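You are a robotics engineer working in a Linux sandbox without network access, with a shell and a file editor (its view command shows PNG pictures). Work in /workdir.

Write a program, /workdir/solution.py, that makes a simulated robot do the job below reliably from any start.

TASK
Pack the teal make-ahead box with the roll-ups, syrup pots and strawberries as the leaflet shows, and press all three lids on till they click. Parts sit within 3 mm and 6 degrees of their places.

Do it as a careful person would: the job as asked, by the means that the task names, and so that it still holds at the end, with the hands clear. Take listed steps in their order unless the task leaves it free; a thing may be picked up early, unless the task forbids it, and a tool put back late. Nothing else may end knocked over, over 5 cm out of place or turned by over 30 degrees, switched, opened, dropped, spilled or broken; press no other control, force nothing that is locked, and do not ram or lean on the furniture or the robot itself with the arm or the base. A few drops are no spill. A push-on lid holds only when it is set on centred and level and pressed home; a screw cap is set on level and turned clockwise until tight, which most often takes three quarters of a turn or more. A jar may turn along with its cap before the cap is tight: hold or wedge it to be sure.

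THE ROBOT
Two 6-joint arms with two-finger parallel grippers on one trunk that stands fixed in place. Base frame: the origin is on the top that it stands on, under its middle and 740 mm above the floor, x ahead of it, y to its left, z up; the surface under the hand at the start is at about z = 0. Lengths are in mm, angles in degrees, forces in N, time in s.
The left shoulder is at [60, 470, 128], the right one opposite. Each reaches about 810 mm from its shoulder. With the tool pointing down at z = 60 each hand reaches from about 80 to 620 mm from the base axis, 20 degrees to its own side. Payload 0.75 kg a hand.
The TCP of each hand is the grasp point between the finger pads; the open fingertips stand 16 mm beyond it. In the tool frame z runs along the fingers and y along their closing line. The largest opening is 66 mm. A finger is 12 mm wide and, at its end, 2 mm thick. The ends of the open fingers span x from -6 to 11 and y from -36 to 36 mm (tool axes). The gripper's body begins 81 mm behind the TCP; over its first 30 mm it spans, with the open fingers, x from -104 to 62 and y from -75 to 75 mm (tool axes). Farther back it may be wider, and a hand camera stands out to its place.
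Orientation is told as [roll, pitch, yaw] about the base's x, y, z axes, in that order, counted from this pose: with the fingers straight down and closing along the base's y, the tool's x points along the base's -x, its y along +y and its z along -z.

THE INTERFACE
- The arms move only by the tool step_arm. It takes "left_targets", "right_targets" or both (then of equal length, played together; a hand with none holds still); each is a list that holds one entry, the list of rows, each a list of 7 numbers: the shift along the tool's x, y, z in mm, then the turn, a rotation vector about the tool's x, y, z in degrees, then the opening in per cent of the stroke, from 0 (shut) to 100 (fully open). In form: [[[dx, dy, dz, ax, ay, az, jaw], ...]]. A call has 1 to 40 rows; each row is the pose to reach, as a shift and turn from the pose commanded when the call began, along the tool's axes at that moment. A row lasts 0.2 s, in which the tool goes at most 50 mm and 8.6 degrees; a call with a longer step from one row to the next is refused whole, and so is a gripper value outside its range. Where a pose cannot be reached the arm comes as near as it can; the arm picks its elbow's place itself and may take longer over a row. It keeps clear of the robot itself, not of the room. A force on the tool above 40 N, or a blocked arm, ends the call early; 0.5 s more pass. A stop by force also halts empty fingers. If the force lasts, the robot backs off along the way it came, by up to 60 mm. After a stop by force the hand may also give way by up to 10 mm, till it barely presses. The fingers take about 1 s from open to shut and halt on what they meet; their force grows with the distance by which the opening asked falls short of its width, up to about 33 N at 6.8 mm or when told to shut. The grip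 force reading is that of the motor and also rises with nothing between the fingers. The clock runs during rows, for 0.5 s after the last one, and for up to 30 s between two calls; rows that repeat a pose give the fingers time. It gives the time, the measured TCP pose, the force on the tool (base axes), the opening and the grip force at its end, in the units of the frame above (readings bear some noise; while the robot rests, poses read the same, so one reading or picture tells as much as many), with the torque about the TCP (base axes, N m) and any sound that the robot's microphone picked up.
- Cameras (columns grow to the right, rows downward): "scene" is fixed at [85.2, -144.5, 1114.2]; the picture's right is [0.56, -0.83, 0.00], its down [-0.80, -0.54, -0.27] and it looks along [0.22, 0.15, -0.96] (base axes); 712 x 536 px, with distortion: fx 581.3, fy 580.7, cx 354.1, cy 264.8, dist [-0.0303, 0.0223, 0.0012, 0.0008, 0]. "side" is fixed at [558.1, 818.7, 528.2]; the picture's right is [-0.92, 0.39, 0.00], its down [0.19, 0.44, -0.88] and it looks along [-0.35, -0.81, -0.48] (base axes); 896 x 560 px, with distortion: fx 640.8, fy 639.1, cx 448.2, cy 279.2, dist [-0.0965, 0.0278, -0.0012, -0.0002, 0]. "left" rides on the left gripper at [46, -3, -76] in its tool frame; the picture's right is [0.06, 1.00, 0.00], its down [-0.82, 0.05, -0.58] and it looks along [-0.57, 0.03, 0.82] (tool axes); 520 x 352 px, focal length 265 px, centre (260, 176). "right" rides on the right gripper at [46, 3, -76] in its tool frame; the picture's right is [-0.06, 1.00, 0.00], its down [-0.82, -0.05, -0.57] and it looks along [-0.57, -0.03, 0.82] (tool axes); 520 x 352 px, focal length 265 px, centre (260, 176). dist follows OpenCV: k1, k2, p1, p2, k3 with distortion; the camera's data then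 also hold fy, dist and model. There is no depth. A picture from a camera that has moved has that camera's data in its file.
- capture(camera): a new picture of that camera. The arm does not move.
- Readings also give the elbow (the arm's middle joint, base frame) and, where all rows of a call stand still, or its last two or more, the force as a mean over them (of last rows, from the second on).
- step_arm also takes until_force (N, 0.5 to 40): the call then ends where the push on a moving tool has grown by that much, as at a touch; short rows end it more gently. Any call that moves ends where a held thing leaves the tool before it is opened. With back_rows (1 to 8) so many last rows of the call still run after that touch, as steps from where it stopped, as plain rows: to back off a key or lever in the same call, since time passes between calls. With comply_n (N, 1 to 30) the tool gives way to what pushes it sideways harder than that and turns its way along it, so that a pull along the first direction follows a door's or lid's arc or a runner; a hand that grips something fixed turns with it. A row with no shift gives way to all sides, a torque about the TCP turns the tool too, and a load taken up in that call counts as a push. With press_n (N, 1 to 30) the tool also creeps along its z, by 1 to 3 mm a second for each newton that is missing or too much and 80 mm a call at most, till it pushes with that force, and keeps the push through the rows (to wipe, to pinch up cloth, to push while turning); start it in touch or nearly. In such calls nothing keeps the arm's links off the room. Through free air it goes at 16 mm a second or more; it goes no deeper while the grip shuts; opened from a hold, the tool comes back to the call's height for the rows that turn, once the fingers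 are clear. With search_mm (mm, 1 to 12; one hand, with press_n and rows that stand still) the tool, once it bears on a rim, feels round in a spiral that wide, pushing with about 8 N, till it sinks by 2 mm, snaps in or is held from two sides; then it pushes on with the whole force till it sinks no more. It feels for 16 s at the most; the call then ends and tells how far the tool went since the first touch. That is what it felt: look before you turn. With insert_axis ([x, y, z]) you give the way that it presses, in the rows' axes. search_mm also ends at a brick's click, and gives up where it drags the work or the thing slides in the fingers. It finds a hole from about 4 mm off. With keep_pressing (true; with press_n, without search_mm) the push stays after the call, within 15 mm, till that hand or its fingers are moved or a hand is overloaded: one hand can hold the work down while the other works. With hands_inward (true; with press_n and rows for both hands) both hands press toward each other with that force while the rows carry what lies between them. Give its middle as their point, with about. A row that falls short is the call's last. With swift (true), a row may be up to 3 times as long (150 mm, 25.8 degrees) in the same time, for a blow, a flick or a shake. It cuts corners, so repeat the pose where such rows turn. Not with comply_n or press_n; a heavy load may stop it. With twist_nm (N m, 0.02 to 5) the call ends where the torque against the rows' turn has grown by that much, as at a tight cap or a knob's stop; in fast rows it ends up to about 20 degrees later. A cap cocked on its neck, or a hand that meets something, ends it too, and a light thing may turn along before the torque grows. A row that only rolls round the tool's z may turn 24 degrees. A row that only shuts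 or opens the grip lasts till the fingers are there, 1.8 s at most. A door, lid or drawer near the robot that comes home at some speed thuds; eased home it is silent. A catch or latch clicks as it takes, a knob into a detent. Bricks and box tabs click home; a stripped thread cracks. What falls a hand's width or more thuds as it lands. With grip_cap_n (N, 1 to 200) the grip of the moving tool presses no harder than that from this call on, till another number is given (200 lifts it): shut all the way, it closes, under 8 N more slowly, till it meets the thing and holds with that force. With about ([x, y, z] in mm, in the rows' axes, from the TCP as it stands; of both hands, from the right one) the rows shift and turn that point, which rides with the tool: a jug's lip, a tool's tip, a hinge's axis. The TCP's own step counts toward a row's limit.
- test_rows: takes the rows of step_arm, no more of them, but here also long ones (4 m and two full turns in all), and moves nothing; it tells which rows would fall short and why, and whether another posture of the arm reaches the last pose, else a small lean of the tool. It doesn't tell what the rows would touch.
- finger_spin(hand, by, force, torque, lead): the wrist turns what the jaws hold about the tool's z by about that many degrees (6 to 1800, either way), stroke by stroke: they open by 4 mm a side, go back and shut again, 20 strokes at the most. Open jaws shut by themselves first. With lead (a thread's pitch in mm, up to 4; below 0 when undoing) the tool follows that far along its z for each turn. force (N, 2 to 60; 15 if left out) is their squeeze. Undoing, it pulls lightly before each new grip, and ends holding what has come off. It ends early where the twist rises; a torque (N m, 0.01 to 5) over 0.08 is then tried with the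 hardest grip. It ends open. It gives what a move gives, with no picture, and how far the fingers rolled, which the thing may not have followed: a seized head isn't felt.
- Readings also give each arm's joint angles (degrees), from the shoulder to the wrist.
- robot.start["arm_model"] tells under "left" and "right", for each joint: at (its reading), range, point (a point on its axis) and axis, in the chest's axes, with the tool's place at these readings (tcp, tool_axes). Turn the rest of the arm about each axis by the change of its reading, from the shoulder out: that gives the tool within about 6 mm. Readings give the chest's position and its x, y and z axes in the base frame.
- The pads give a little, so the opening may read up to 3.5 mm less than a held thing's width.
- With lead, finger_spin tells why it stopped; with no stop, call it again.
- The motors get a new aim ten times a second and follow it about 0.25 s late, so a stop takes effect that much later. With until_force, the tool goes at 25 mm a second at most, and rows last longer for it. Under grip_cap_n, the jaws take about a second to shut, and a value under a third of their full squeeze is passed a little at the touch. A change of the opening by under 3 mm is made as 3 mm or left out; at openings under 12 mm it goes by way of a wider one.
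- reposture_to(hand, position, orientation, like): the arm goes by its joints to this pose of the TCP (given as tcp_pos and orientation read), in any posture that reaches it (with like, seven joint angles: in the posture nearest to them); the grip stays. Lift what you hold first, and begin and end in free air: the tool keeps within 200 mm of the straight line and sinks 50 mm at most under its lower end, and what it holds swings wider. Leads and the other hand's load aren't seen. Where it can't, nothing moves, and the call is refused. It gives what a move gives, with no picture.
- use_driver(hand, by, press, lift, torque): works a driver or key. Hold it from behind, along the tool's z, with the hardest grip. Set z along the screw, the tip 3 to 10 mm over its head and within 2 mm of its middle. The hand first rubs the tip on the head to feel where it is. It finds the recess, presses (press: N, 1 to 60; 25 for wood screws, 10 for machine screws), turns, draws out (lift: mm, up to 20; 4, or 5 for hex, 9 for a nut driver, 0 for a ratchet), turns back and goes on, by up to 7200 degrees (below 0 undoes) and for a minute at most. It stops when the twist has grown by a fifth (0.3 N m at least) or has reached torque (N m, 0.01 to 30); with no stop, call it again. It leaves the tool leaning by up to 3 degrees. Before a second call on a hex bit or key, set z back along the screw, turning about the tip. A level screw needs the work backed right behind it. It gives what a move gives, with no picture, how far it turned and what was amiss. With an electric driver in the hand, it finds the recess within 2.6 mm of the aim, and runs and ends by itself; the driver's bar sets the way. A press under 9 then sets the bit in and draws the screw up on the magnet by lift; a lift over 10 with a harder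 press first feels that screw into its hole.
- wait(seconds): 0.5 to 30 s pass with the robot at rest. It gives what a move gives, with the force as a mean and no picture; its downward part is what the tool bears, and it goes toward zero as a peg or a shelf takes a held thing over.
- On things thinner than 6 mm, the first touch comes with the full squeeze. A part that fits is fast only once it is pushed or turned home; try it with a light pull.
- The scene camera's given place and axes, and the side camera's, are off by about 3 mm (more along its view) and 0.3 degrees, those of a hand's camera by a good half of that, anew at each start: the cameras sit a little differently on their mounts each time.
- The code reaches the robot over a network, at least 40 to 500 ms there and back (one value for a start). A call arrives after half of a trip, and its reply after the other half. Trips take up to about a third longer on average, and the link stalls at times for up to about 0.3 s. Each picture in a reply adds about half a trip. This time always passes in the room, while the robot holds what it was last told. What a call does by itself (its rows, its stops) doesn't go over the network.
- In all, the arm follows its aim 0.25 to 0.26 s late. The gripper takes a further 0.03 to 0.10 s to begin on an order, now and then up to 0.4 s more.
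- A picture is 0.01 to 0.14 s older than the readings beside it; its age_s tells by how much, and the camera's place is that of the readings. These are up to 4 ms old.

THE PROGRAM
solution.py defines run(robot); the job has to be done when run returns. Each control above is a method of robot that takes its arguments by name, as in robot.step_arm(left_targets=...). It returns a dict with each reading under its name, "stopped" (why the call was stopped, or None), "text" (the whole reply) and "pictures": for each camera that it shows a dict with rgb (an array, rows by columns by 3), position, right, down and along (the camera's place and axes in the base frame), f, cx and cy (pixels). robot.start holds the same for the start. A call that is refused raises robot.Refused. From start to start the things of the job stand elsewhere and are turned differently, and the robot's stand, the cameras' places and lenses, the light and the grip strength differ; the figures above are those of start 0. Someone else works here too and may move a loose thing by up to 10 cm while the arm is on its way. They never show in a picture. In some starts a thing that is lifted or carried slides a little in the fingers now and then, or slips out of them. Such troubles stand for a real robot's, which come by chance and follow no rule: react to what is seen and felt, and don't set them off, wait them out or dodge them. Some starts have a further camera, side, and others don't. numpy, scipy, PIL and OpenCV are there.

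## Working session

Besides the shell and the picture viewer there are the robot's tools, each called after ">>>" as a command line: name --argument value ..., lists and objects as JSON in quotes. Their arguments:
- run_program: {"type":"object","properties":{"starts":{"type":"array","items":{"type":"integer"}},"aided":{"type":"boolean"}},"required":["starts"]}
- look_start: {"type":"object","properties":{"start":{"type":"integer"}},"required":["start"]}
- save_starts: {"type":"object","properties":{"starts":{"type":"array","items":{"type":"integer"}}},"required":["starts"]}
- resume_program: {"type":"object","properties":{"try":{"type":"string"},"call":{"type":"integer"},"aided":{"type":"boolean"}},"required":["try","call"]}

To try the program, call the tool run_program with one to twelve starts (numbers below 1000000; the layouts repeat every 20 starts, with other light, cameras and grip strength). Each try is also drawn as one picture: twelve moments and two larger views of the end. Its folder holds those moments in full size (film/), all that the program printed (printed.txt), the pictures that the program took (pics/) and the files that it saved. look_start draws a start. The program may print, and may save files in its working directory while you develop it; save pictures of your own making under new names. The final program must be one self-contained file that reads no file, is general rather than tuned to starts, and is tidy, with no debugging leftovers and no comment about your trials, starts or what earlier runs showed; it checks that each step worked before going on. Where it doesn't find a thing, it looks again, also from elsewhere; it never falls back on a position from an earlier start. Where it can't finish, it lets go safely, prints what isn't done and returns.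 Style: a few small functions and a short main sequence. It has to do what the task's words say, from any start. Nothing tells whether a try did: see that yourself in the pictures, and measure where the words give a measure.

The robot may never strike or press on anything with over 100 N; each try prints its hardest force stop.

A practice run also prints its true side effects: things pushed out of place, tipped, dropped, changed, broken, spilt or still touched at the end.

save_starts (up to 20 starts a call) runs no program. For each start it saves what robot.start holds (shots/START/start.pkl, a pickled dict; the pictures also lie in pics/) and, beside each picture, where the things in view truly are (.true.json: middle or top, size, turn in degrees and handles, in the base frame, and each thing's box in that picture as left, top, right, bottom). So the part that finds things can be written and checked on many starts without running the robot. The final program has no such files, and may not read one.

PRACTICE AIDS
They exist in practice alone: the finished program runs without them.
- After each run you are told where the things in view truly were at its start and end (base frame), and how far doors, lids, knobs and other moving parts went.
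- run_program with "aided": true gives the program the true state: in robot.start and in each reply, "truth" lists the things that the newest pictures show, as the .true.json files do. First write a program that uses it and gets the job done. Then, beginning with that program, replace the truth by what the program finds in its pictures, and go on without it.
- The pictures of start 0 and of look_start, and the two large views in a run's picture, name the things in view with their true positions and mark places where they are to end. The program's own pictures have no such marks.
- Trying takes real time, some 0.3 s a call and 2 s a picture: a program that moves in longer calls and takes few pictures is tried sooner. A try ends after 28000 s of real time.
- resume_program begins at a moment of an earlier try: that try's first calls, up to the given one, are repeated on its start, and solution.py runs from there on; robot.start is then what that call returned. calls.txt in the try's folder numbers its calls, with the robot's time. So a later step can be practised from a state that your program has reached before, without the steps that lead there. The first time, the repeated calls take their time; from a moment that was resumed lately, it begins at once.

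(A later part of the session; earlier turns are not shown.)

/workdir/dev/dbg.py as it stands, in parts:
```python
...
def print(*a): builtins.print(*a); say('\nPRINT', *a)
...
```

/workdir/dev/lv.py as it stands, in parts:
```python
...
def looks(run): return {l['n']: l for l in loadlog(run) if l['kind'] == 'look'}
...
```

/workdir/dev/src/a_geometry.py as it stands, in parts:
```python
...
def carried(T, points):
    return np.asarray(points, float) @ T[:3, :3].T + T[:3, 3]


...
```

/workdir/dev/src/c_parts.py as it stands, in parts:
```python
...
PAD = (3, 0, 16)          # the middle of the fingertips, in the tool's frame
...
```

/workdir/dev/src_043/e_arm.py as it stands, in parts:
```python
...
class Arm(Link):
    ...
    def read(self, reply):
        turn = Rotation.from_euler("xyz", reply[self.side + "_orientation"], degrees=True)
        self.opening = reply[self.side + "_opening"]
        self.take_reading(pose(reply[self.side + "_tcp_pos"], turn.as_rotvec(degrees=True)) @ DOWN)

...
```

View /workdir/w/s.png

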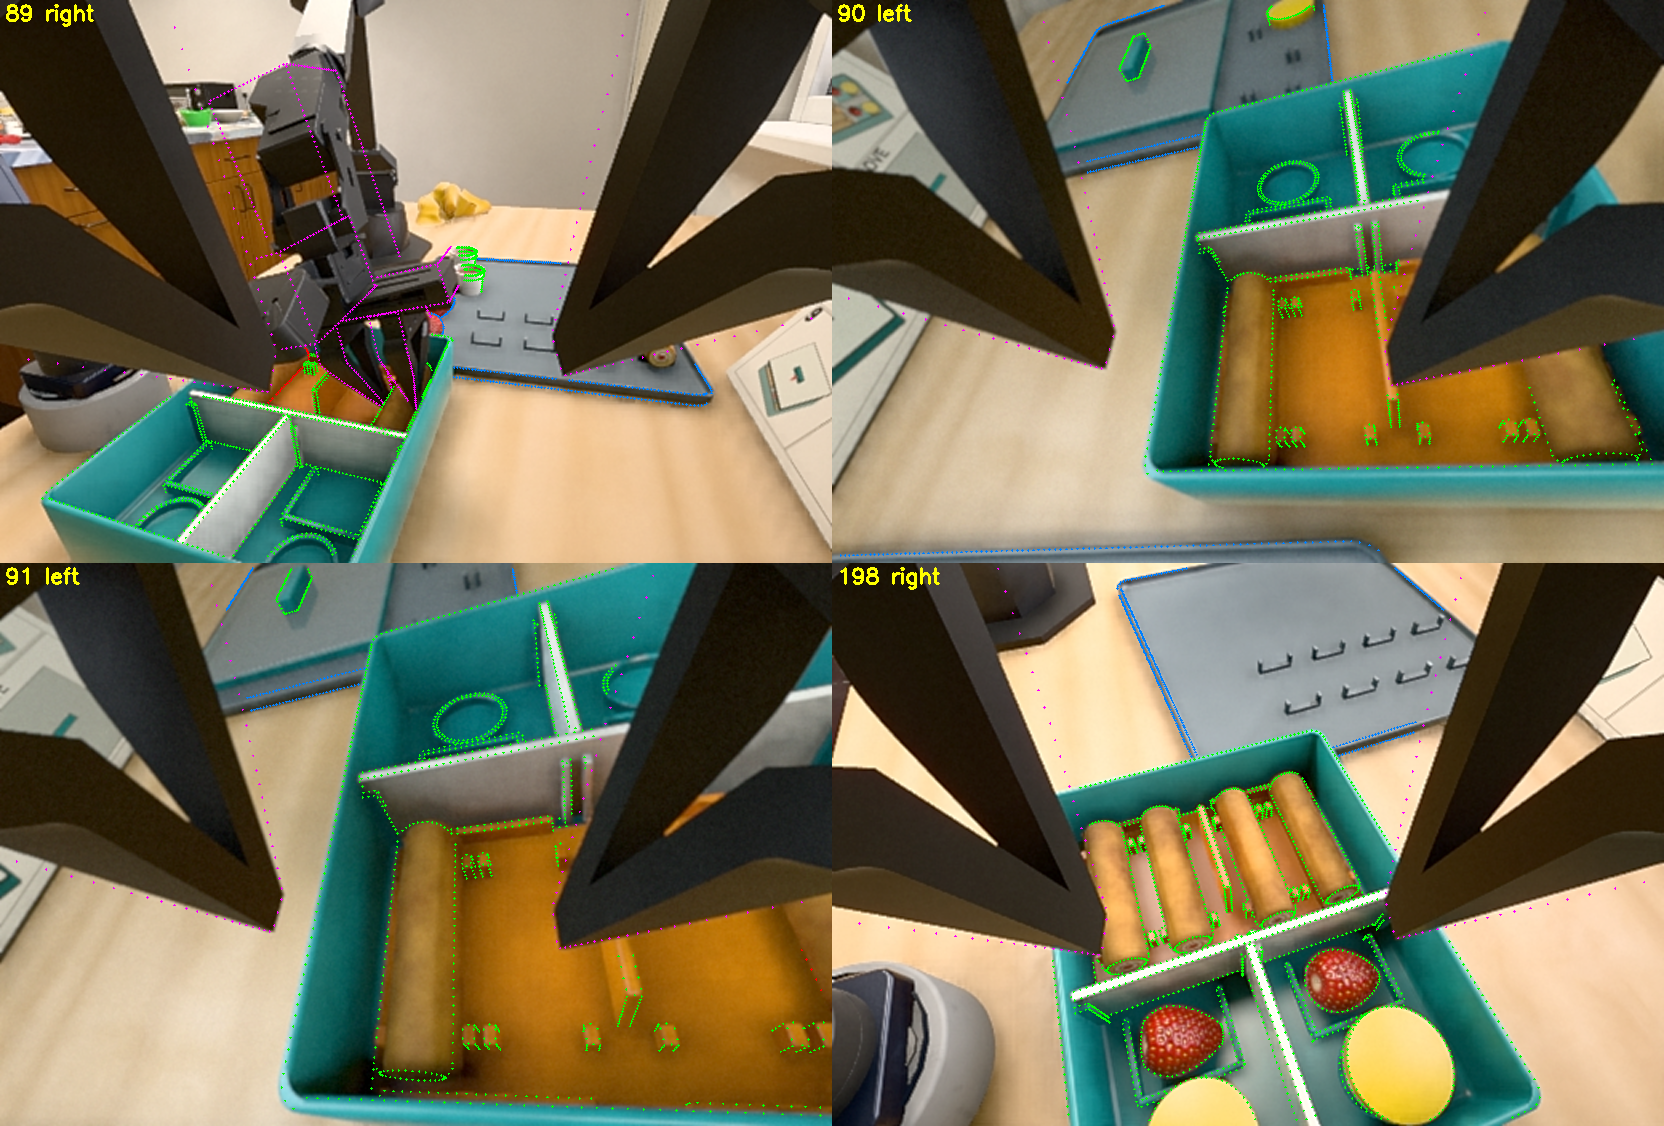

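```bash
cd /workdir && cat dev/ex_creep.py | cut -c1-220; cat runs/041_start92/printed.txt | head -60 | cut -c1-200; cat dev/creep3.py | cut -c1-240
```

```text
def relax(arm, share):
    aimed = joint_angles(arm.side, arm.aim) - arm.lead(arm.torques)
    arm.way = arm.way * (1 - share)
    arm.send([joint_frames(arm.side, aimed + arm.lead(arm.torques))[-1]])


def _run(robot):
    room = Room(robot); rng = np.random.default_rng(1)
    for arm in room.arms.values(): arm.park()
    arm = room.arms['left']; R = {}
    for goal in (level(195, 56, 130, 90) @ DOWN, level(150, 150, 130, -90) @ DOWN):
      arm.travel(goal)
      for k in range(36):
        g = level(*rng.normal(0, 1.2, 3)) @ goal
        if k % 4 == 0: arm.move(raised(g, 20), pace=6)
        arm.move(g, pace=3); seq = [('miss', arm.miss(g))]
        ops = [['jaw', 'jaw'], [0.5, 'jaw'], [1, 'jaw']][k % 3]
        for i, op in enumerate(ops):
            p = arm.pose[:3, 3].copy()
            arm.set_jaw(30 if arm.jaw != 30 else 20) if op == 'jaw' else relax(arm, op)
            R.setdefault((k % 3, i, op), []).append(arm.pose[:3, 3] - p)
        R.setdefault((k % 3, 8, 'miss'), []).append(seq[0][1]); R.setdefault((k % 3, 9, 'end'), []).append(arm.miss(g))
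    for key, v in sorted(R.items()):
        v = np.array(v); print(key, len(v), v.mean(0), v.std(0))
(0, 0, 'jaw') 24 [ 0.05 -0.2  -0.13] [0.46 0.54 0.67]
(0, 1, 'jaw') 24 [ 0.08 -0.07 -0.06] [0.22 0.22 0.38]
(0, 8, 'miss') 24 [0.02 0.01 0.05] [0.6  0.52 0.47]
(0, 9, 'end') 24 [ 0.15 -0.26 -0.15] [0.48 0.69 0.91]
(1, 0, 0.5) 24 [ 0.    0.1  -0.03] [0.22 0.39 0.34]
(1, 1, 'jaw') 24 [ 0.04 -0.11  0.03] [0.15 0.32 0.3 ]
(1, 8, 'miss') 24 [ 0.17 -0.1   0.07] [0.59 0.55 0.77]
(1, 9, 'end') 24 [ 0.21 -0.1   0.06] [0.55 0.56 0.56]
(2, 0, 1) 24 [ 0.05 -0.13  0.04] [0.18 0.55 0.22]
(2, 1, 'jaw') 24 [-0.   -0.01  0.06] [0.19 0.47 0.19]
(2, 8, 'miss') 24 [-0.21  0.03 -0.04] [0.44 0.49 0.65]
(2, 9, 'end') 24 [-0.17 -0.11  0.07] [0.45 0.6  0.63]
import sys; a=sys.argv[1:]; sys.argv=['x']; exec(open('/workdir/dev/lv.py').read().split("if __name__")[0])
R={}
def rp(r,s):
    turn = Rotation.from_euler("xyz", r[s + "_orientation"], degrees=True)
    return pose(r[s + "_tcp_pos"], turn.as_rotvec(degrees=True)) @ DOWN
def told(p): return pose(p["position"], Rotation.from_matrix(np.c_[p["right"], p["down"], p["along"]]).as_rotvec(degrees=True))
for pat in a:
  for f in sorted(glob.glob(f'/workdir/runs/{pat}*/log.pkl')):
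    log=pickle.load(open(f,'rb')); last={}; st=log[0]['r']; mount={s:inv(rp(st,s))@told(st['pictures'][s]) for s in ('left','right')}
    def note(s,T,kind):
        if s in last and kind not in ('tiny','small','big'):
            R.setdefault((last[s][1],kind),[]).append([*(T[:3,3]-last[s][0][:3,3]),*(joint_angles(s,T)-joint_angles(s,last[s][0]))])
        last[s]=(T,kind)
    for l in log:
        if l['kind']=='step':
            s='left' if 'left_targets' in l['k'] else 'right'; rows=np.array(l['k'][s+'_targets'][0]); r=l['r']; o='right' if s=='left' else 'left'
            size=norm(rows[-1,:3]); still=abs(rows[:,:6]).max()<1e-6
            note(s,rp(r,s),('shut' if rows[0,6]==0 else 'open') if still else 'tiny' if size<6 else 'small' if size<30 else 'big'); note(o,rp(r,o),'idle')
        elif l['kind']=='capture' and l['camera']!='scene':
            s=l['camera']; note(s,told(l['r']['pictures'][s])@inv(mount[s]),'look')
for k,v in sorted(R.items()):
    v=np.array(v)
    if len(v)>8: print(k,len(v),'mean',v[:,:3].mean(0),'rms',np.sqrt((v[:,:3]**2).mean(0)),'median',np.median(norm(v[:,:3],axis=1)).round(2),'joints mean',v[:,3:].mean(0),'sd',v[:,3:].std(0))
```

```bash
cd /workdir && cat > dev/rolltrue.py <<'E'
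import sys; a=sys.argv[1:]; sys.argv=['x']; exec(open('/workdir/dev/lv.py').read().split("if __name__")[0])
L=looks(a[0]); Bt=None
for n in range(int(a[1]),int(a[2])+1):
    l=L[n]; B=[t for t in l['things'] if t[0]=='box'][0][1]; seat=carried(B,(-54.3,64.15,20))
    R=min((t for t in l['things'] if t[0]=='roll-up'),key=lambda t:norm(t[1][:3,3]-seat)); K=[t for t in l['things'] if t[0]=='rack'][0]
    s='%d%s believed roll %s rack %s tool %s'%(n,l['name'][0],(inv(B)@R[1])[:3,3].round(1),(inv(B)@K[1])[:3,3].round(1),carried(inv(B)@l['arms']['left'][0],PAD).round(1))
    for t in l['truth'] or []:
        if t['name'] in('make-ahead box','roll-up rack') or t['name']=='french toast roll-up' and norm(t['centre']-seat)<15: s+=' | %s %s %s t%s'%(t['name'][-4:],t['centre'],t['yaw'],t['tilt'])
    print(s)
E
python3 dev/rolltrue.py 044_start106 199 213; grep -n "LOOK\|shift\|CHECK" runs/044_start97/trace.txt | grep -A3 -B3 "shift roll" | cut -c1-40;  python3 dev/rolltrue.py 044_start97 101 118
```

```text
199l believed roll [-56.5  67.   20.7] rack [-55.8  -0.3   4.9] tool [-100.5   35.9  117.7] |  box [195.0, 6.0, 28.0] -89.0 t0 | rack [194.0, 62.0, 24.0] -90.0 t0 | l-up [258.0, 63.0, 21.0] -90.0 t13
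200l believed roll [-55.9  66.9  20.8] rack [-55.8  -0.3   4.9] tool [-79.   49.9  80.1] |  box [195.0, 6.0, 28.0] -89.0 t0 | rack [194.0, 62.0, 24.0] -90.0 t0 | l-up [258.0, 63.0, 21.0] -90.0 t13
201r believed roll [-56.   66.8  20.9] rack [-55.8  -0.2   4.9] tool [-79.   49.9  80.1] |  box [195.0, 6.0, 28.0] -89.0 t0 | rack [194.0, 62.0, 24.0] -90.0 t0 | l-up [258.0, 63.0, 21.0] -90.0 t13
202l believed roll [-56.   66.8  20.9] rack [-55.8  -0.2   4.9] tool [-77.7  62.6  39.9] |  box [195.0, 6.0, 28.0] -89.0 t0 | rack [194.0, 62.0, 24.0] -90.0 t0 | l-up [258.0, 63.0, 21.0] -90.0 t13
203l believed roll [-55.6  65.4  25.2] rack [-55.8  -0.2   4.9] tool [-62.8  66.7  25.6] |  box [195.0, 6.0, 28.0] -89.0 t0 | rack [196.0, 61.0, 24.0] -90.0 t0 | l-up [261.0, 57.0, 24.0] -90.0 t38
204r believed roll [-55.5  66.   24. ] rack [-55.8   0.3   4.9] tool [-62.6  66.8  25.5] |  box [195.0, 6.0, 28.0] -89.0 t0 | rack [196.0, 61.0, 24.0] -90.0 t0 | l-up [261.0, 57.0, 24.0] -90.0 t38
205l believed roll [-51.2  69.2  20.8] rack [-54.6   2.3   4.9] tool [-80.8  34.4 118.4] |  box [195.0, 6.0, 28.0] -89.0 t0 | rack [196.0, 60.0, 24.0] -91.0 t0 | l-up [259.0, 57.0, 21.0] -90.0 t39
206l believed roll [-50.9  69.3  20.6] rack [-54.5   2.4   4.9] tool [-54.7  49.4  79.6] |  box [195.0, 6.0, 28.0] -89.0 t0 | rack [196.0, 60.0, 24.0] -91.0 t0 | l-up [259.0, 57.0, 21.0] -90.0 t39
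207r believed roll [-51.   69.3  20.6] rack [-54.6   2.3   4.9] tool [-54.7  49.4  79.6] |  box [195.0, 6.0, 28.0] -89.0 t0 | rack [196.0, 60.0, 24.0] -91.0 t0 | l-up [259.0, 57.0, 21.0] -90.0 t39
208l believed roll [-50.9  69.1  20.4] rack [-54.5   2.2   4.9] tool [-55.4  65.2  39.3] |  box [195.0, 6.0, 28.0] -89.0 t0 | rack [196.0, 60.0, 24.0] -91.0 t0 | l-up [259.0, 57.0, 21.0] -90.0 t39
209l believed roll [-54.   63.3  25.6] rack [-54.3   2.8   4.9] tool [-43.9  64.3  24.5] |  box [195.0, 6.0, 28.0] -89.0 t0 | rack [197.0, 59.0, 24.0] -90.0 t0 | l-up [258.0, 59.0, 24.0] -90.0 t40
210r believed roll [-53.8  63.7  24.5] rack [-54.3   2.9   4.9] tool [-43.8  64.4  24.4] |  box [195.0, 6.0, 28.0] -89.0 t0 | rack [197.0, 59.0, 24.0] -90.0 t0 | l-up [258.0, 59.0, 24.0] -90.0 t40
211l believed roll [-53.7  65.2  20.4] rack [-53.3   3.2   4.9] tool [-89.7   2.3 130.8] |  box [195.0, 6.0, 28.0] -89.0 t0 | rack [197.0, 59.0, 24.0] -90.0 t0 | l-up [260.0, 59.0, 21.0] -90.0 t36
212l believed roll [-52.3  68.   20.9] rack [-52.9   3.3   4.9] tool [-54.5   2.8  81.3] |  box [195.0, 6.0, 28.0] -89.0 t0 | rack [197.0, 59.0, 24.0] -90.0 t0 | l-up [260.0, 59.0, 21.0] -90.0 t36
213r believed roll [-52.7  67.3  21.7] rack [-53.    3.2   4.9] tool [-54.6   2.7  81.3] |  box [195.0, 6.0, 28.0] -89.0 t0 | rack [197.0, 59.0, 24.0] -90.0 t0 | l-up [260.0, 59.0, 21.0] -90.0 t36
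321:LOOK 101 #266 left 0.5s: box <0.91/0
322:LOOK 102 #267 right 0.6s: box <0.95/
323:CHECK roll-up False offset [2.18 0.3
324:-- shift roll-up left
328:LOOK 103 #270 left 0.2s: roll-up <0.
332:LOOK 104 #274 left 0.3s: box <1.00/0
333:LOOK 105 #275 right 0.7s: box <0.93/
--
344:LOOK 107 #284 left 0.5s: box <0.89/0
345:LOOK 108 #285 right 0.6s: box <0.94/
346:CHECK roll-up False offset [2.26 0.3
347:-- shift roll-up left
351:LOOK 109 #288 left 0.2s: roll-up ?? 
355:LOOK 110 #292 left 0.3s: box <0.97/0
356:LOOK 111 #293 right 0.6s: box <0.93/
101l believed roll [-56.2  64.9  20.5] rack [-56.1   0.7   4.8] tool [-67.   44.1  79.4] |  box [191.0, 3.0, 28.0] -91.0 t0 | rack [191.0, 59.0, 24.0] -91.0 t0 | l-up [255.0, 58.0, 21.0] -91.0 t5
102r believed roll [-56.5  64.3  20.7] rack [-56.1   0.6   4.8] tool [-67.1  44.   79.4] |  box [191.0, 3.0, 28.0] -91.0 t0 | rack [191.0, 59.0, 24.0] -91.0 t0 | l-up [255.0, 58.0, 21.0] -91.0 t5
103l believed roll [-55.4  64.1  21.1] rack [-55.9   0.6   4.8] tool [-71.8  59.9  34.9] |  box [191.0, 3.0, 28.0] -91.0 t0 | rack [191.0, 59.0, 24.0] -91.0 t0 | l-up [255.0, 58.0, 21.0] -91.0 t5
104l believed roll [-54.7  66.8  25. ] rack [-55.6   0.3   4.8] tool [-52.1  67.9  23.5] |  box [191.0, 3.0, 28.0] -91.0 t0 | rack [194.0, 58.0, 24.0] -90.0 t0 | l-up [258.0, 56.0, 24.0] -90.0 t6
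105r believed roll [-54.8  66.4  25.1] rack [-55.7   0.3   4.9] tool [-52.3  67.5  23.6] |  box [191.0, 3.0, 28.0] -91.0 t0 | rack [194.0, 58.0, 24.0] -90.0 t0 | l-up [258.0, 56.0, 23.0] -90.0 t6
106l believed roll [-53.9  66.6  20.4] rack [-55.9   2.6   4.9] tool [-90.1  36.4 119.8] |  box [191.0, 3.0, 28.0] -91.0 t0 | rack [194.0, 58.0, 24.0] -90.0 t0 | l-up [257.0, 55.0, 21.0] -90.0 t13
107l believed roll [-53.6  66.5  20.4] rack [-55.8   3.    4.9] tool [-67.6  49.7  80.3] |  box [191.0, 3.0, 28.0] -91.0 t0 | rack [194.0, 58.0, 24.0] -90.0 t0 | l-up [257.0, 55.0, 21.0] -90.0 t13
108r believed roll [-53.7  66.4  20.7] rack [-55.9   2.9   4.9] tool [-67.6  49.6  80.4] |  box [191.0, 3.0, 28.0] -91.0 t0 | rack [194.0, 58.0, 24.0] -90.0 t0 | l-up [257.0, 55.0, 21.0] -90.0 t13
109l believed roll [-53.7  66.3  20.7] rack [-55.8   2.9   4.9] tool [-65.8  59.5  38.2] |  box [191.0, 3.0, 28.0] -91.0 t0 | rack [194.0, 58.0, 24.0] -90.0 t0 | l-up [257.0, 55.0, 21.0] -90.0 t13
110l believed roll [-56.   66.1  23.4] rack [-55.6   3.1   4.9] tool [-55.   67.8  20.8] |  box [191.0, 3.0, 28.0] -91.0 t0 | rack [194.0, 58.0, 24.0] -90.0 t0 | l-up [257.0, 57.0, 24.0] -90.0 t13
111r believed roll [-56.   66.   23.3] rack [-55.6   2.8   4.9] tool [-55.   67.6  20.8] |  box [191.0, 3.0, 28.0] -91.0 t0 | rack [194.0, 58.0, 24.0] -90.0 t0 | l-up [257.0, 57.0, 24.0] -90.0 t13
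112l believed roll [-57.3  65.7  20.4] rack [-55.8   2.8   4.9] tool [-91.4   2.9 130. ] |  box [191.0, 3.0, 28.0] -91.0 t0 | rack [194.0, 58.0, 24.0] -90.0 t0 | l-up [257.0, 57.0, 21.0] -90.0 t13
113l believed roll [-57.   65.7  20.3] rack [-55.6   2.7   4.9] tool [-57.5   2.   77.9] |  box [191.0, 3.0, 28.0] -91.0 t0 | rack [194.0, 58.0, 24.0] -90.0 t0 | l-up [257.0, 57.0, 21.0] -90.0 t13
114r believed roll [-57.1  65.7  20.4] rack [-55.6   2.7   4.9] tool [-57.5   2.   77.9] |  box [191.0, 3.0, 28.0] -91.0 t0 | rack [194.0, 58.0, 24.0] -90.0 t0 | l-up [257.0, 57.0, 21.0] -90.0 t13
115l believed roll [-56.9  66.2  20.9] rack [-55.6   2.7   4.9] tool [-56.9   2.7  50. ] |  box [191.0, 3.0, 28.0] -91.0 t0 | rack [194.0, 58.0, 24.0] -90.0 t0 | l-up [257.0, 57.0, 21.0] -90.0 t13
116l believed roll [-56.1  62.2  24. ] rack [-55.2  -1.3   7.4] tool [-54.9  -1.3  28.6] |  box [191.0, 3.0, 28.0] -91.0 t0 | rack [190.0, 58.0, 26.0] -90.0 t1 | l-up [254.0, 57.0, 23.0] -90.0 t13
117r believed roll [-56.   62.3  23.9] rack [-55.2  -1.2   7.3] tool [-54.9  -1.2  28.6] |  box [191.0, 3.0, 28.0] -91.0 t0 | rack [190.0, 58.0, 26.0] -90.0 t1 | l-up [254.0, 57.0, 23.0] -90.0 t13
118l believed roll [-54.4  64.4  21.1] rack [-54.6   0.9   4.8] tool [-88.   -0.8 130.8] |  box [191.0, 3.0, 28.0] -91.0 t0 | rack [192.0, 57.0, 24.0] -91.0 t0 | l-up [256.0, 56.0, 21.0] -91.0 t13
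```

```bash
cd /workdir && wc -l dev/src/*.py && cat dev/src/g_job.py
```

```text
  172 dev/src/a_geometry.py
  215 dev/src/b_vision.py
  205 dev/src/c_parts.py
   70 dev/src/d_belief.py
  234 dev/src/e_arm.py
  270 dev/src/f_room.py
  555 dev/src/g_job.py
 1721 total


# ---------------------------------------------------------------- finding

STATIONS = [(x, y, 10) for x, n in ((120, 2), (260, 3), (400, 3)) for y in 150 * np.arange(-n, n + 1)]
VIEWS = [(40, 42, 290), (0, 55, 350), (-36, 55, 350), (-40, 42, 290)]     # swerve, slant and distance


def visit(room, arm, target, *view):
    """Points a hand's camera at a target as well as it can, the other hand being out of the way."""
    other, tool = room.other(arm), arm.overview(target, *view)
    if apart(other.pose, tool) < 280:
        other.park()
    arm.jaw = STROKE
    if arm.strain(tool) < 1.3:
        with suppress(Setback):
            arm.travel(tool)


def spot(room, thing, target, swerves=(0,)):
    """Looks for a thing round a point, with the free hand that gets there best and as much broadside on as it can."""
    arm = min(room.free_arms(), key=lambda arm: arm.strain(arm.overview(target)))
    slants = [abs(wrap(heading(arm.overview(target, swerve)) - heading(thing.place()), 180)) for swerve in swerves]
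    visit(room, arm, target, swerves[np.argmax(slants)])
    return room.look(arm.side, thing)[thing]


def whereabouts(room, thing):
    """Points at which to seek a lost thing: its last place, those that the scene camera hints at, the whole table."""
    last = (*thing.place()[:2, 3], 10)
    if thing.place()[2, 3] > -50:
        yield last
    for arm in room.arms.values():
        arm.park()
    hints = [sighting.place for sighting in room.sightings(room.capture("scene"), thing)[:3]]
    thing.hunches = thing.hunches[:1] + hints
    yield from (hint[:3, 3] for hint in hints)
    yield from sorted(STATIONS, key=lambda station: norm(np.subtract(station, last)))


def confirm(room, thing):
    """Seeks a thing that has just been sighted afresh from another side, till two looks agree or it is gone."""
    for swerves in ((40, -40), (15, -15), (40, -40)):
        first = thing.place()
        thing.hunches = [first]
        thing.lose()
        if not spot(room, thing, first[:3, 3], swerves) or apart(first, thing.place()) < 40:
            return


def find(room, thing):
    """Seeks a thing if it is lost."""
    for arm in room.arms.values():
        load = room.load(arm)
        if load and not thing.known and not room.look(room.other(arm).side, thing)[thing] and load.kind is LID:
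            put_back(room, arm)
    targets = whereabouts(room, thing)
    while not thing.known:
        target = next(targets, None)
        if target is None:
            raise Stuck(f"the {thing.kind.name} is nowhere to be seen")
        if spot(room, thing, target):
            confirm(room, thing)


def calibrate(room, arm):
    """Looks at the box from several sides, till each of them agrees with the others."""
    agreed = 0
    for view in VIEWS * 3:
        find(room, room.box)
        visit(room, arm, carried(room.box.place(), (0, 0, 30)), *view)
        agreed = agreed + 1 if room.calibrate_arm(arm) else 1
        if agreed == len(VIEWS):
            return


def survey(room):
    """Finds the things from above, calibrates the arms, and has each find borne out from near by."""
    for arm in room.arms.values():
        arm.park()
        room.calibrate_mount(arm.side)
    room.look("scene", *room.things)
    for arm in room.arms.values():
        calibrate(room, arm)
        visit(room, arm, room.box.place()[:3, 3] + np.multiply(SHOULDERS[arm.side], (0, 0.65, 0)))
        room.look(arm.side)
        arm.park()
    for thing in room.things:
        if thing.kind is not TRAY:
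            if thing.rough and not spot(room, thing, thing.place()[:3, 3]):
                thing.lose()
            find(room, thing)


# ---------------------------------------------------------------- planning

CLEAR = 80                # at this height the fingertips pass over everything
CARRY = 100               # how high the underside of a carried thing is


@dataclass(eq=False)
class Seat:
    """Where a part belongs, on the part in the seat base or else on the table."""

    kind: Kind
    base: object
    pose: np.ndarray
    meet: float           # from this far above it, the part may touch something
    drop: float = -1      # this far above it, the part is let go
    shy: float = 0        # how much higher than elsewhere the fingers take it here
    hop: float = 2.5      # how far above it the part is let go after such a shift
    play: float = 3       # how far it may lie off sideways
    stress: tuple = (1, 1)  # how much a miss along x and along y counts
    snaps: bool = False
    thing: Thing = None
    lead: tuple = (0, 0)  # how far it is aimed off, against the misses so far
    tries: int = 0
    done: bool = False

    def leeway(self):
        """Half of the way from a loose base to its own place."""
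        loose = self.base and self.base.drop > 0
        return (self.base.place() - self.base.thing.place())[:2, 3] / 2 if loose else np.zeros(2)

    def place(self):
        """Its pose in the room; where its base lies off its own place, it meets that halfway."""
        if not self.base:
            return self.pose
        return level(*self.leeway()) @ upright(self.base.thing.place(), 0) @ self.pose

    def bases(self):
        return [*self.base.bases(), self.base.thing] if self.base else []

    def jostle(self):
        """Allows for what it stands on having been nudged."""
        for base in self.bases():
            base.loosen(base.kind.doubt(0.8, 0, 0))

    def tool(self, turn, height=0):
        """The pose of the tool that holds the part here."""
        return self.place() @ level(*self.lead, height, turn) @ inv(self.thing.pose)

    def offset(self):
        """How far the part is off: sideways, upward at its highest end, and in angle."""
        kind, T = self.kind, inv(self.place()) @ self.thing.place()
        cosine = max(min(level(yaw=turn)[:3, k] @ T[:3, k] for k in kind.axes) for turn in kind.turns)
        ends = kind.shape.bounds[-1, :2] * (1, 2 in kind.axes)
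        angle = np.degrees(np.arccos(min(cosine, 1)))
        aside = abs(T[:2, 3]) + abs(self.leeway() @ self.place()[:2, :2])
        return np.array([norm(aside * self.stress), T[2, 3] + abs(T[2, :2]) @ ends, angle])

    def aim_off(self):
        """Makes up for a small miss the next time."""
        miss = (inv(self.place()) @ self.thing.place())[:2, 3] * np.minimum(self.stress, 1) ** 2
        if norm(miss) < 4:
            self.lead = np.clip(self.lead - 0.6 * miss, -2, 2)

    def filled(self, margin=0):
        return (self.offset() < np.add((self.play, 3.5, 4.5), np.multiply((0.2, 0, 0.3), self.tries)) + margin).all()

    def nearly_filled(self):
        return self.drop > 0 and (self.offset() < (15, 4, 35)).all()

    def upset(self):
        """Whether the empty box has been moved well away, or a part that lies loose in its seat has been nudged."""
        if not self.base:
            return self.done and not self.thing.bears() and not self.filled(15)
        return self.done and self.drop > 0 and not (self.thing.known and self.filled(0.5))


def free_spot(room):
    """The place for the box, clear of other things, where both hands reach it best."""
    slab = Shape([BOX.shape.bounds], 8)
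    spots = [level(x, y, 0, -90) for x, y in product(range(175, 330, 5), range(-65, 130, 5))]
    spots.sort(key=lambda spot: apart(spot, level(195, 5)))
    return next((spot for spot in spots if room.clearance(slab, spot, room.box) > 12), upright(room.box.place(), 0))


def elbow_room(room, thing, tool, jaw):
    """How near the hand comes to the neighbours of a thing."""
    return room.clearance(hand_shape(round(jaw)), tool, thing)


def jaw_for(room, thing, tool):
    """The widest opening round a thing that its neighbours allow."""
    jaws = np.minimum(thing.kind.width + np.array([16, 12, 9, 6, 4]), STROKE)
    gaps = np.array([elbow_room(room, thing, tool, jaw) for jaw in jaws])
    return jaws[np.argmax(gaps >= min(2, gaps.max() - 0.3))]


def awkwardness(room, arm, thing, tool):
    strain = max(arm.strain(tool), arm.strain(raised(tool, CARRY)))
    if strain > 1.3:
        return 10 * strain
    gaps = np.array([elbow_room(room, thing, tool, thing.kind.width + more) for more in (-2, 7)])
    return strain ** 4 + (np.maximum(5 - gaps, 0) ** 2).sum() / 60


def swerve_cost(arm, A, B):
    """A small cost for how far the wrist rolls between two tool poses."""
    return abs(joint_angles(arm.side, A)[5] - joint_angles(arm.side, B)[5]) / 1500


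def options(room, thing, goal, leans):
    """The cost of each arm and grip for taking a part from where it is to a goal."""
    for arm, grip in product(room.free_arms(), thing.kind.grips(leans)):
        grips = [level(yaw=turn) @ grip for turn in thing.kind.turns]
        ends = [(awkwardness(room, arm, thing, goal @ grip), goal @ grip) for grip in grips]
        ends = sorted(ends, key=lambda end: end[0])[:4]
        for grip in grips:
            tool = upright(thing.place()) @ grip
            cost = awkwardness(room, arm, thing, tool) + min(c + swerve_cost(arm, tool, end) for c, end in ends)
            cost += apart(tool, arm.pose) / 2000 + swerve_cost(arm, arm.pose, tool) / 2
            cost += 0.3 * sum(norm(twist(inv(tool) @ failed) * (3, 3, 3, 1, 1, 1)) < 20 for failed in thing.tried)
            off_centre = thing.kind.soft and abs(carried(grip, PAD)[0]) > 5
            yield cost + 0.2 * norm(grip[:2, 2]) + 0.15 * off_centre, arm, grip


def plan(room, seat):
    """The best arm and grip, and whether they take the part to its seat or only out of a corner of the box."""
    thing = seat.thing
    plans = [(*option, True) for option in options(room, thing, seat.place(), seat.kind.leans)]
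    if thing.parent and thing.origin is not None and seat.offset()[0] > 4:
        plans += [(cost + 2, *way, False) for cost, *way in options(room, thing, thing.origin, seat.kind.slants)]
    return min(plans, key=lambda option: option[0])[1:]


# ---------------------------------------------------------------- handling

def backed(tool, height):
    """The tool drawn back along its axis till its tips are at least this high."""
    return tool @ pose((0, 0, max(0, height - carried(tool, PAD)[2]) / tool[2, 2]))


def above(thing, grip, height):
    """The pose of the open hand that looks at a thing on its way to a grip."""
    return backed(upright(thing.place()) @ grip, height) @ pose((thing.kind.peek, 0, 0))


def watch(room, arm, seat, busy=None):
    """Posts a hand where it sees a seat from the side; parks it if it holds something or would be in the way."""
    post = arm.viewpoint((*seat.place()[:2, 3], 50), -110 * np.sign(SHOULDERS[arm.side][1]), 55, 350)
    if room.load(arm) or busy is not None and apart(post, busy) < 150:
        arm.park()
    elif norm(arm.miss(post)) > 25:
        arm.jaw = STROKE
        arm.travel(post)


def inspect(room, arm, seat, verdict=None):
    """Measures a part at its seat with the hand over it and with the other one.

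    Tells whether the part is seen, plainly missing (False) or neither, counting in an earlier verdict.
    """
    part, bases = seat.thing, seat.bases()
    near = room.look(arm.side, *bases, part)
    far = room.look(room.other(arm).side, *bases, *[part] * (part.held() or not near.get(part)))
    verdict = either(verdict, near.get(part), far.get(part))
    if part.held():
        feel(arm, part)
        verdict = either(verdict, room.measure(room.shots[arm.side], part))
        if verdict is False or part.pose[2, 2] > -0.82:
            give_up_hold(room, arm)
    hidden = part.kind is LID and room.box.covers(part.place())
    insist(room.box, hidden or either(near.get(room.box), far.get(room.box)) is not False)
    return verdict


def either(*verdicts):
    return max((verdict for verdict in verdicts if verdict is not None), default=None)


def insist(thing, there):
    if not there:
        thing.lose()
        raise Setback(f"the {thing.kind.name} is not where it was")


def feel(arm, thing):
    if not thing.kind.fills(arm.opening):
        raise Setback(f"the {thing.kind.name} is not between the fingers")


def approach(room, arm, seat, grip):
    """Brings the open hand over a part and measures it, from high and from low."""
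    thing = seat.thing
    thing.tried.append(upright(thing.place()) @ grip)
    hover = backed(thing.tried[-1], thing.span_z()[1] + 85)
    watch(room, room.other(arm), seat, hover)
    arm.jaw = STROKE
    arm.travel(min(hover @ pose((35, 0, 0)), hover, key=lambda tool: max(arm.strain(tool), 0.9)))
    verdict = room.look(arm.side, *thing.ancestors(), thing)[thing]
    insist(thing, verdict or thing.parent)
    arm.move(above(thing, grip, max(CLEAR, thing.span_z()[1] + 18)))
    if thing.parent:
        insist(thing, inspect(room, arm, seat, verdict) is not False)
    else:
        insist(thing, room.look(arm.side, thing)[thing])


def grasp(room, arm, thing, grip):
    """Closes the hand on the thing below it."""
    kind, tool = thing.kind, upright(thing.place()) @ grip
    arm.set_jaw(jaw_for(room, thing, tool))
    arm.move(above(thing, grip, thing.span_z()[1] + 5), pace=8, until_force=15)
    insist(thing, room.look(arm.side, thing)[thing] is not False)
    tool = upright(thing.place()) @ grip
    arm.move(tool, pace=5, touch=True, until_force=15)
    if norm(arm.miss(tool)) > 4.5:
        raise Setback(f"the fingers do not get round the {kind.name}")
    arm.set_jaw(0, grip_cap_n=kind.squeeze)
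    feel(arm, thing)
    if thing.origin is None or not thing.parent:
        thing.origin = upright(thing.place())
    thing.hold(arm, grip)


def pick_up(room, arm, thing, grip):
    grasp(room, arm, thing, grip)
    arm.move(raised(arm.pose, 25), pace=6, touch=True)
    feel(arm, thing)
    room.look(arm.side, thing)


def wiggle(arm, goal, radius):
    """Circles the tips round a goal, by the wrist alone."""
    angles = np.arange(1, 13) * np.pi / 5
    sizes = np.degrees(radius / 240) * np.r_[0.5, np.ones(9), 0.5, 0]
    turns = sizes[:, None] * np.c_[np.sin(angles), np.cos(angles), 2 * np.sin(1.5 * angles)]
    arm.move(*[goal @ pose((0, 0, -WRIST)) @ pose(turn=turn) @ pose((0, 0, WRIST)) for turn in turns], touch=True)


def carry(room, arm, seat):
    """Brings the part in a hand just over its seat; gives the turn in which it will go in."""
    thing = seat.thing
    turn = min(seat.kind.turns, key=lambda turn: awkwardness(room, arm, thing, seat.tool(turn))
               + swerve_cost(arm, arm.pose, seat.tool(turn)))
    top = CARRY - seat.pose[2, 3] - seat.kind.bottom
    arm.move(raised(arm.pose, max(0, CARRY - thing.span_z()[0])), pace=10, touch=True)
    aside = [220 * np.sign(SHOULDERS[arm.side][1])] * (seat.kind is LID)    # the lid will hide the box
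    for y in [*aside, 0]:
        arm.move(level(y=y) @ seat.tool(turn, top), pace=15)
        watch(room, room.other(arm), seat)
        inspect(room, arm, seat)
    thing.hunches = [seat.place() @ level(yaw=turn)]
    for height in (seat.meet + 14, seat.meet + 4):
        arm.move(seat.tool(turn, min(height, top)), pace=6)
    inspect(room, arm, seat)
    return turn


def lower(room, arm, seat, turn, height):
    """Takes the part in a hand down to a height over its seat, wiggling it if it catches."""
    for radius in (0, 1, 1.8, 2.6, 3.4):
        goal = seat.tool(turn, height)
        if apart(goal, arm.within_reach(goal)) > 5:
            give_up_hold(room, arm)
        if radius:
            wiggle(arm, goal, radius)
        else:
            arm.move(goal, pace=3, touch=True)
        arm.steer(goal)
        if height > seat.meet:
            return
        if radius or height > seat.meet - 6.5 or height == seat.drop > 0:
            seat.jostle()
            inspect(room, arm, seat)
        if not seat.base or seat.offset()[1] < max(height, 1.5) + 1.5 + 1.5 * seat.tries:
            return
    raise Setback(f"the {seat.kind.name} does not go in")


def insert(room, arm, seat):
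    """Takes the part in a hand to its seat and lowers it in, in steps too short to push hard."""
    seat.tries = min(seat.tries + 1, 4)
    turn = carry(room, arm, seat)
    for height in [seat.meet + 2, *np.arange(seat.meet - 5.5, seat.drop + 1, -7), seat.drop]:
        lower(room, arm, seat, turn, height)
        if seat.drop < 0 and height < seat.meet and seat.offset()[0] > seat.play + 0.5 + 0.5 * seat.tries:
            raise Setback(f"the {seat.kind.name} goes in beside its slot")
    if seat.drop > 0:
        arm.settle(seat.tool(turn, seat.drop))
    leave(room, arm, seat)


def let_go(room, arm, thing, z, base=None):
    """Opens the fingers round a thing, which settles at about the height z, and draws them back."""
    arm.set_jaw(jaw_for(room, thing, arm.pose))
    doubt = BOX.doubt(3, 0.3, 0.15) if thing is room.box else thing.kind.doubt(1.2, 0.8, 0.8)
    thing.rest(upright(thing.place(), z), doubt, base)
    arm.move(backed(arm.pose, max(CLEAR, thing.span_z()[1] + 18)), pace=8, touch=True)


def leave(room, arm, seat):
    let_go(room, arm, seat.thing, seat.pose[2, 3], seat.base and seat.base.thing)
    seat.jostle()


def shift(room, arm, seat, grip):
    """Moves a part that lies loose in its seat to its place."""
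    if seat.tries > 1:
        seat.aim_off()
    seat.tries = min(seat.tries + 1, 4)
    grasp(room, arm, seat.thing, raised(grip, seat.shy))
    turn = min(seat.kind.turns, key=lambda turn: abs(wrap(heading(seat.tool(turn)) - heading(arm.pose))))
    arm.move(raised(arm.pose, 3.5), seat.tool(turn, 3.5), pace=2, touch=True)
    seat.jostle()
    inspect(room, arm, seat)
    arm.settle(seat.tool(turn, seat.hop))
    leave(room, arm, seat)


def put_back(room, arm):
    """Sets what a hand holds down where it lay outside the box."""
    thing = room.load(arm)
    height = arm.pose[2, 3] + CARRY - thing.span_z()[0]
    arm.travel(thing.origin @ inv(thing.pose), height, pace=10, touch=True)
    let_go(room, arm, thing, thing.origin[2, 3])


def give_up_hold(room, arm):
    """Puts back a part that has tipped in the fingers, so that it can be taken afresh."""
    name = room.load(arm).kind.name
    put_back(room, arm)
    raise Setback(f"the {name} has tipped in the fingers")


def press(room, arm, seat):
    """Presses on the middle of a lid with the shut fingers, harder and harder till it clicks."""
    lid = seat.thing
    tools = [level(*carried(lid.place(), (0, 0, lid.kind.top)), yaw) @ DOWN @ pose(-np.array(PAD)) for yaw in ROUND]
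    tool = min(tools, key=lambda tool: max(arm.strain(tool), 0.7) + swerve_cost(arm, arm.pose, tool)
               - elbow_room(room, lid, tool, 8) / 50)
    arm.jaw = 8
    arm.move(backed(tool, lid.span_z()[1] + 40))
    arm.move(raised(tool, 4), pace=6)
    arm.move(raised(tool, -3), pace=3, touch=True)
    for force in (20, 26, 30):
        if not arm.clicked:
            arm.send([arm.aim] * 25, press_n=force)
    arm.draw_back(80)
    seat.jostle()
    return arm.clicked


def recover(room):
    """After a setback: notes what has left the fingers, and draws low hands back."""
    for arm in [*room.arms.values()] * 2:
        thing = room.load(arm)
        with suppress(Setback):
            if thing and thing.kind.fills(arm.opening):
                arm.set_jaw(0)
            if thing and not thing.kind.fills(arm.opening):
                thing.lose()
            if carried(arm.pose, PAD)[2] < CLEAR + 15:
                if arm.jaw == 0 and not room.load(arm):
                    arm.set_jaw(arm.opening + 9)
                arm.draw_back(70)


def attempt(room, seat):
    """Takes the next step toward filling a seat."""
    thing = seat.thing
    find(room, thing)
    if thing.held():
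        return insert(room, thing.parent, seat)
    arm, grip, direct = plan(room, seat)
    approach(room, arm, seat, grip)
    if seat.filled():
        seat.done = not seat.snaps or room.clicked() or press(room, arm, seat)
        if seat.done:
            return
        arm, grip, direct = plan(room, seat)
        approach(room, arm, seat, grip)
    if direct and seat.nearly_filled():
        return shift(room, arm, seat, grip)
    pick_up(room, arm, thing, grip)
    return insert(room, arm, seat) if direct else put_back(room, arm)


def fill(room, seat, taken):
    """Gets a part that isn't taken into a seat, trying again after setbacks."""
    spare = [thing for thing in room.things if thing.kind is seat.kind and thing not in taken]
    seat.thing = seat.thing or min(spare, key=lambda thing: (not thing.known, apart(thing.place(), seat.place())))
    seat.done = False
    for arm in room.arms.values():
        arm.clicked = False
    for _ in range(10):
        try:
            find(room, room.box)
            if seat.base and seat.base.upset():
                fill(room, seat.base, taken)
            attempt(room, seat)
        except Setback as trouble:
            print("Setback:", trouble)
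            recover(room)
        if seat.done:
            seat.thing.tried, seat.lead = [], (0, 0)
            return
    raise Stuck(f"the {seat.kind.name} could not be put in place")


# ---------------------------------------------------------------- the job

def leaflet():
    """The seats in the leaflet's order."""
    box = Seat(BOX, None, level(), 10, play=15)
    rack = Seat(RACK, box, level(-54.4, 0.3, 4.3), 51.7, drop=2.5, shy=2.5, play=1, stress=(0.7, 1.1))
    pots = [Seat(POT, box, level(83, y, 4.4), 6.6) for y in (47, -47)]
    return [box, Seat(LONG, box, level(8, 0, 4, 90), 38.5, play=2),
            Seat(SHORT, box, level(61.1, 0, 4), 38.5, play=2), rack,
            *[Seat(ROLL, rack, level(0, y, 20.5), 9, drop=3, shy=3, play=1.8, stress=(1, 0.3))
              for y in (64.15, -64.15, 26.1, -26.1)],
            *pots, *[Seat(CAP, pot, level(z=30.8), 6.2, snaps=True) for pot in pots],
            *[Seat(BERRY, box, level(36.1, y, 4, 90), 9, drop=3.6, shy=6, hop=0.3, play=2) for y in (47, -47)],
            Seat(LID, box, level(z=49), 7, play=6, snaps=True)]


def review(room, seats):
    """Measures the parts that lie loose in the box once more, with each hand from above."""
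    loose, verdicts = [seat.thing for seat in seats if seat.drop > 0], []
    for arm in room.arms.values():
        visit(room, arm, carried(room.box.place(), (0, 0, 30)), 0, 20, 240)
        verdicts.append(room.look(arm.side, room.box, *loose))
    for thing in loose:
        if either(*[seen[thing] for seen in verdicts]) is False:
            thing.lose()


def finish(room):
    """Sets down whatever is still held, and parks the hands."""
    for arm in room.arms.values():
        try:
            if room.load(arm):
                put_back(room, arm)
            arm.park()
        except Setback as trouble:
            print("Setback:", trouble)


def run(robot):
    room, seats = Room(robot), leaflet()
    try:
        survey(room)
        seats[0].pose = free_spot(room)
        for seat in seats:
            if seat.kind is LID:
                review(room, seats)
            for due in [*filter(Seat.upset, seats), seat]:
                fill(room, due, [other.thing for other in seats])
    except (Setback, Stuck) as trouble:
        print("Stopped:", trouble)
    finish(room)
    undone = [seat.kind.name for seat in seats if not seat.done]
    print("Not done: " + ", ".join(undone) if undone else "The box is packed and its three lids have clicked.")
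```

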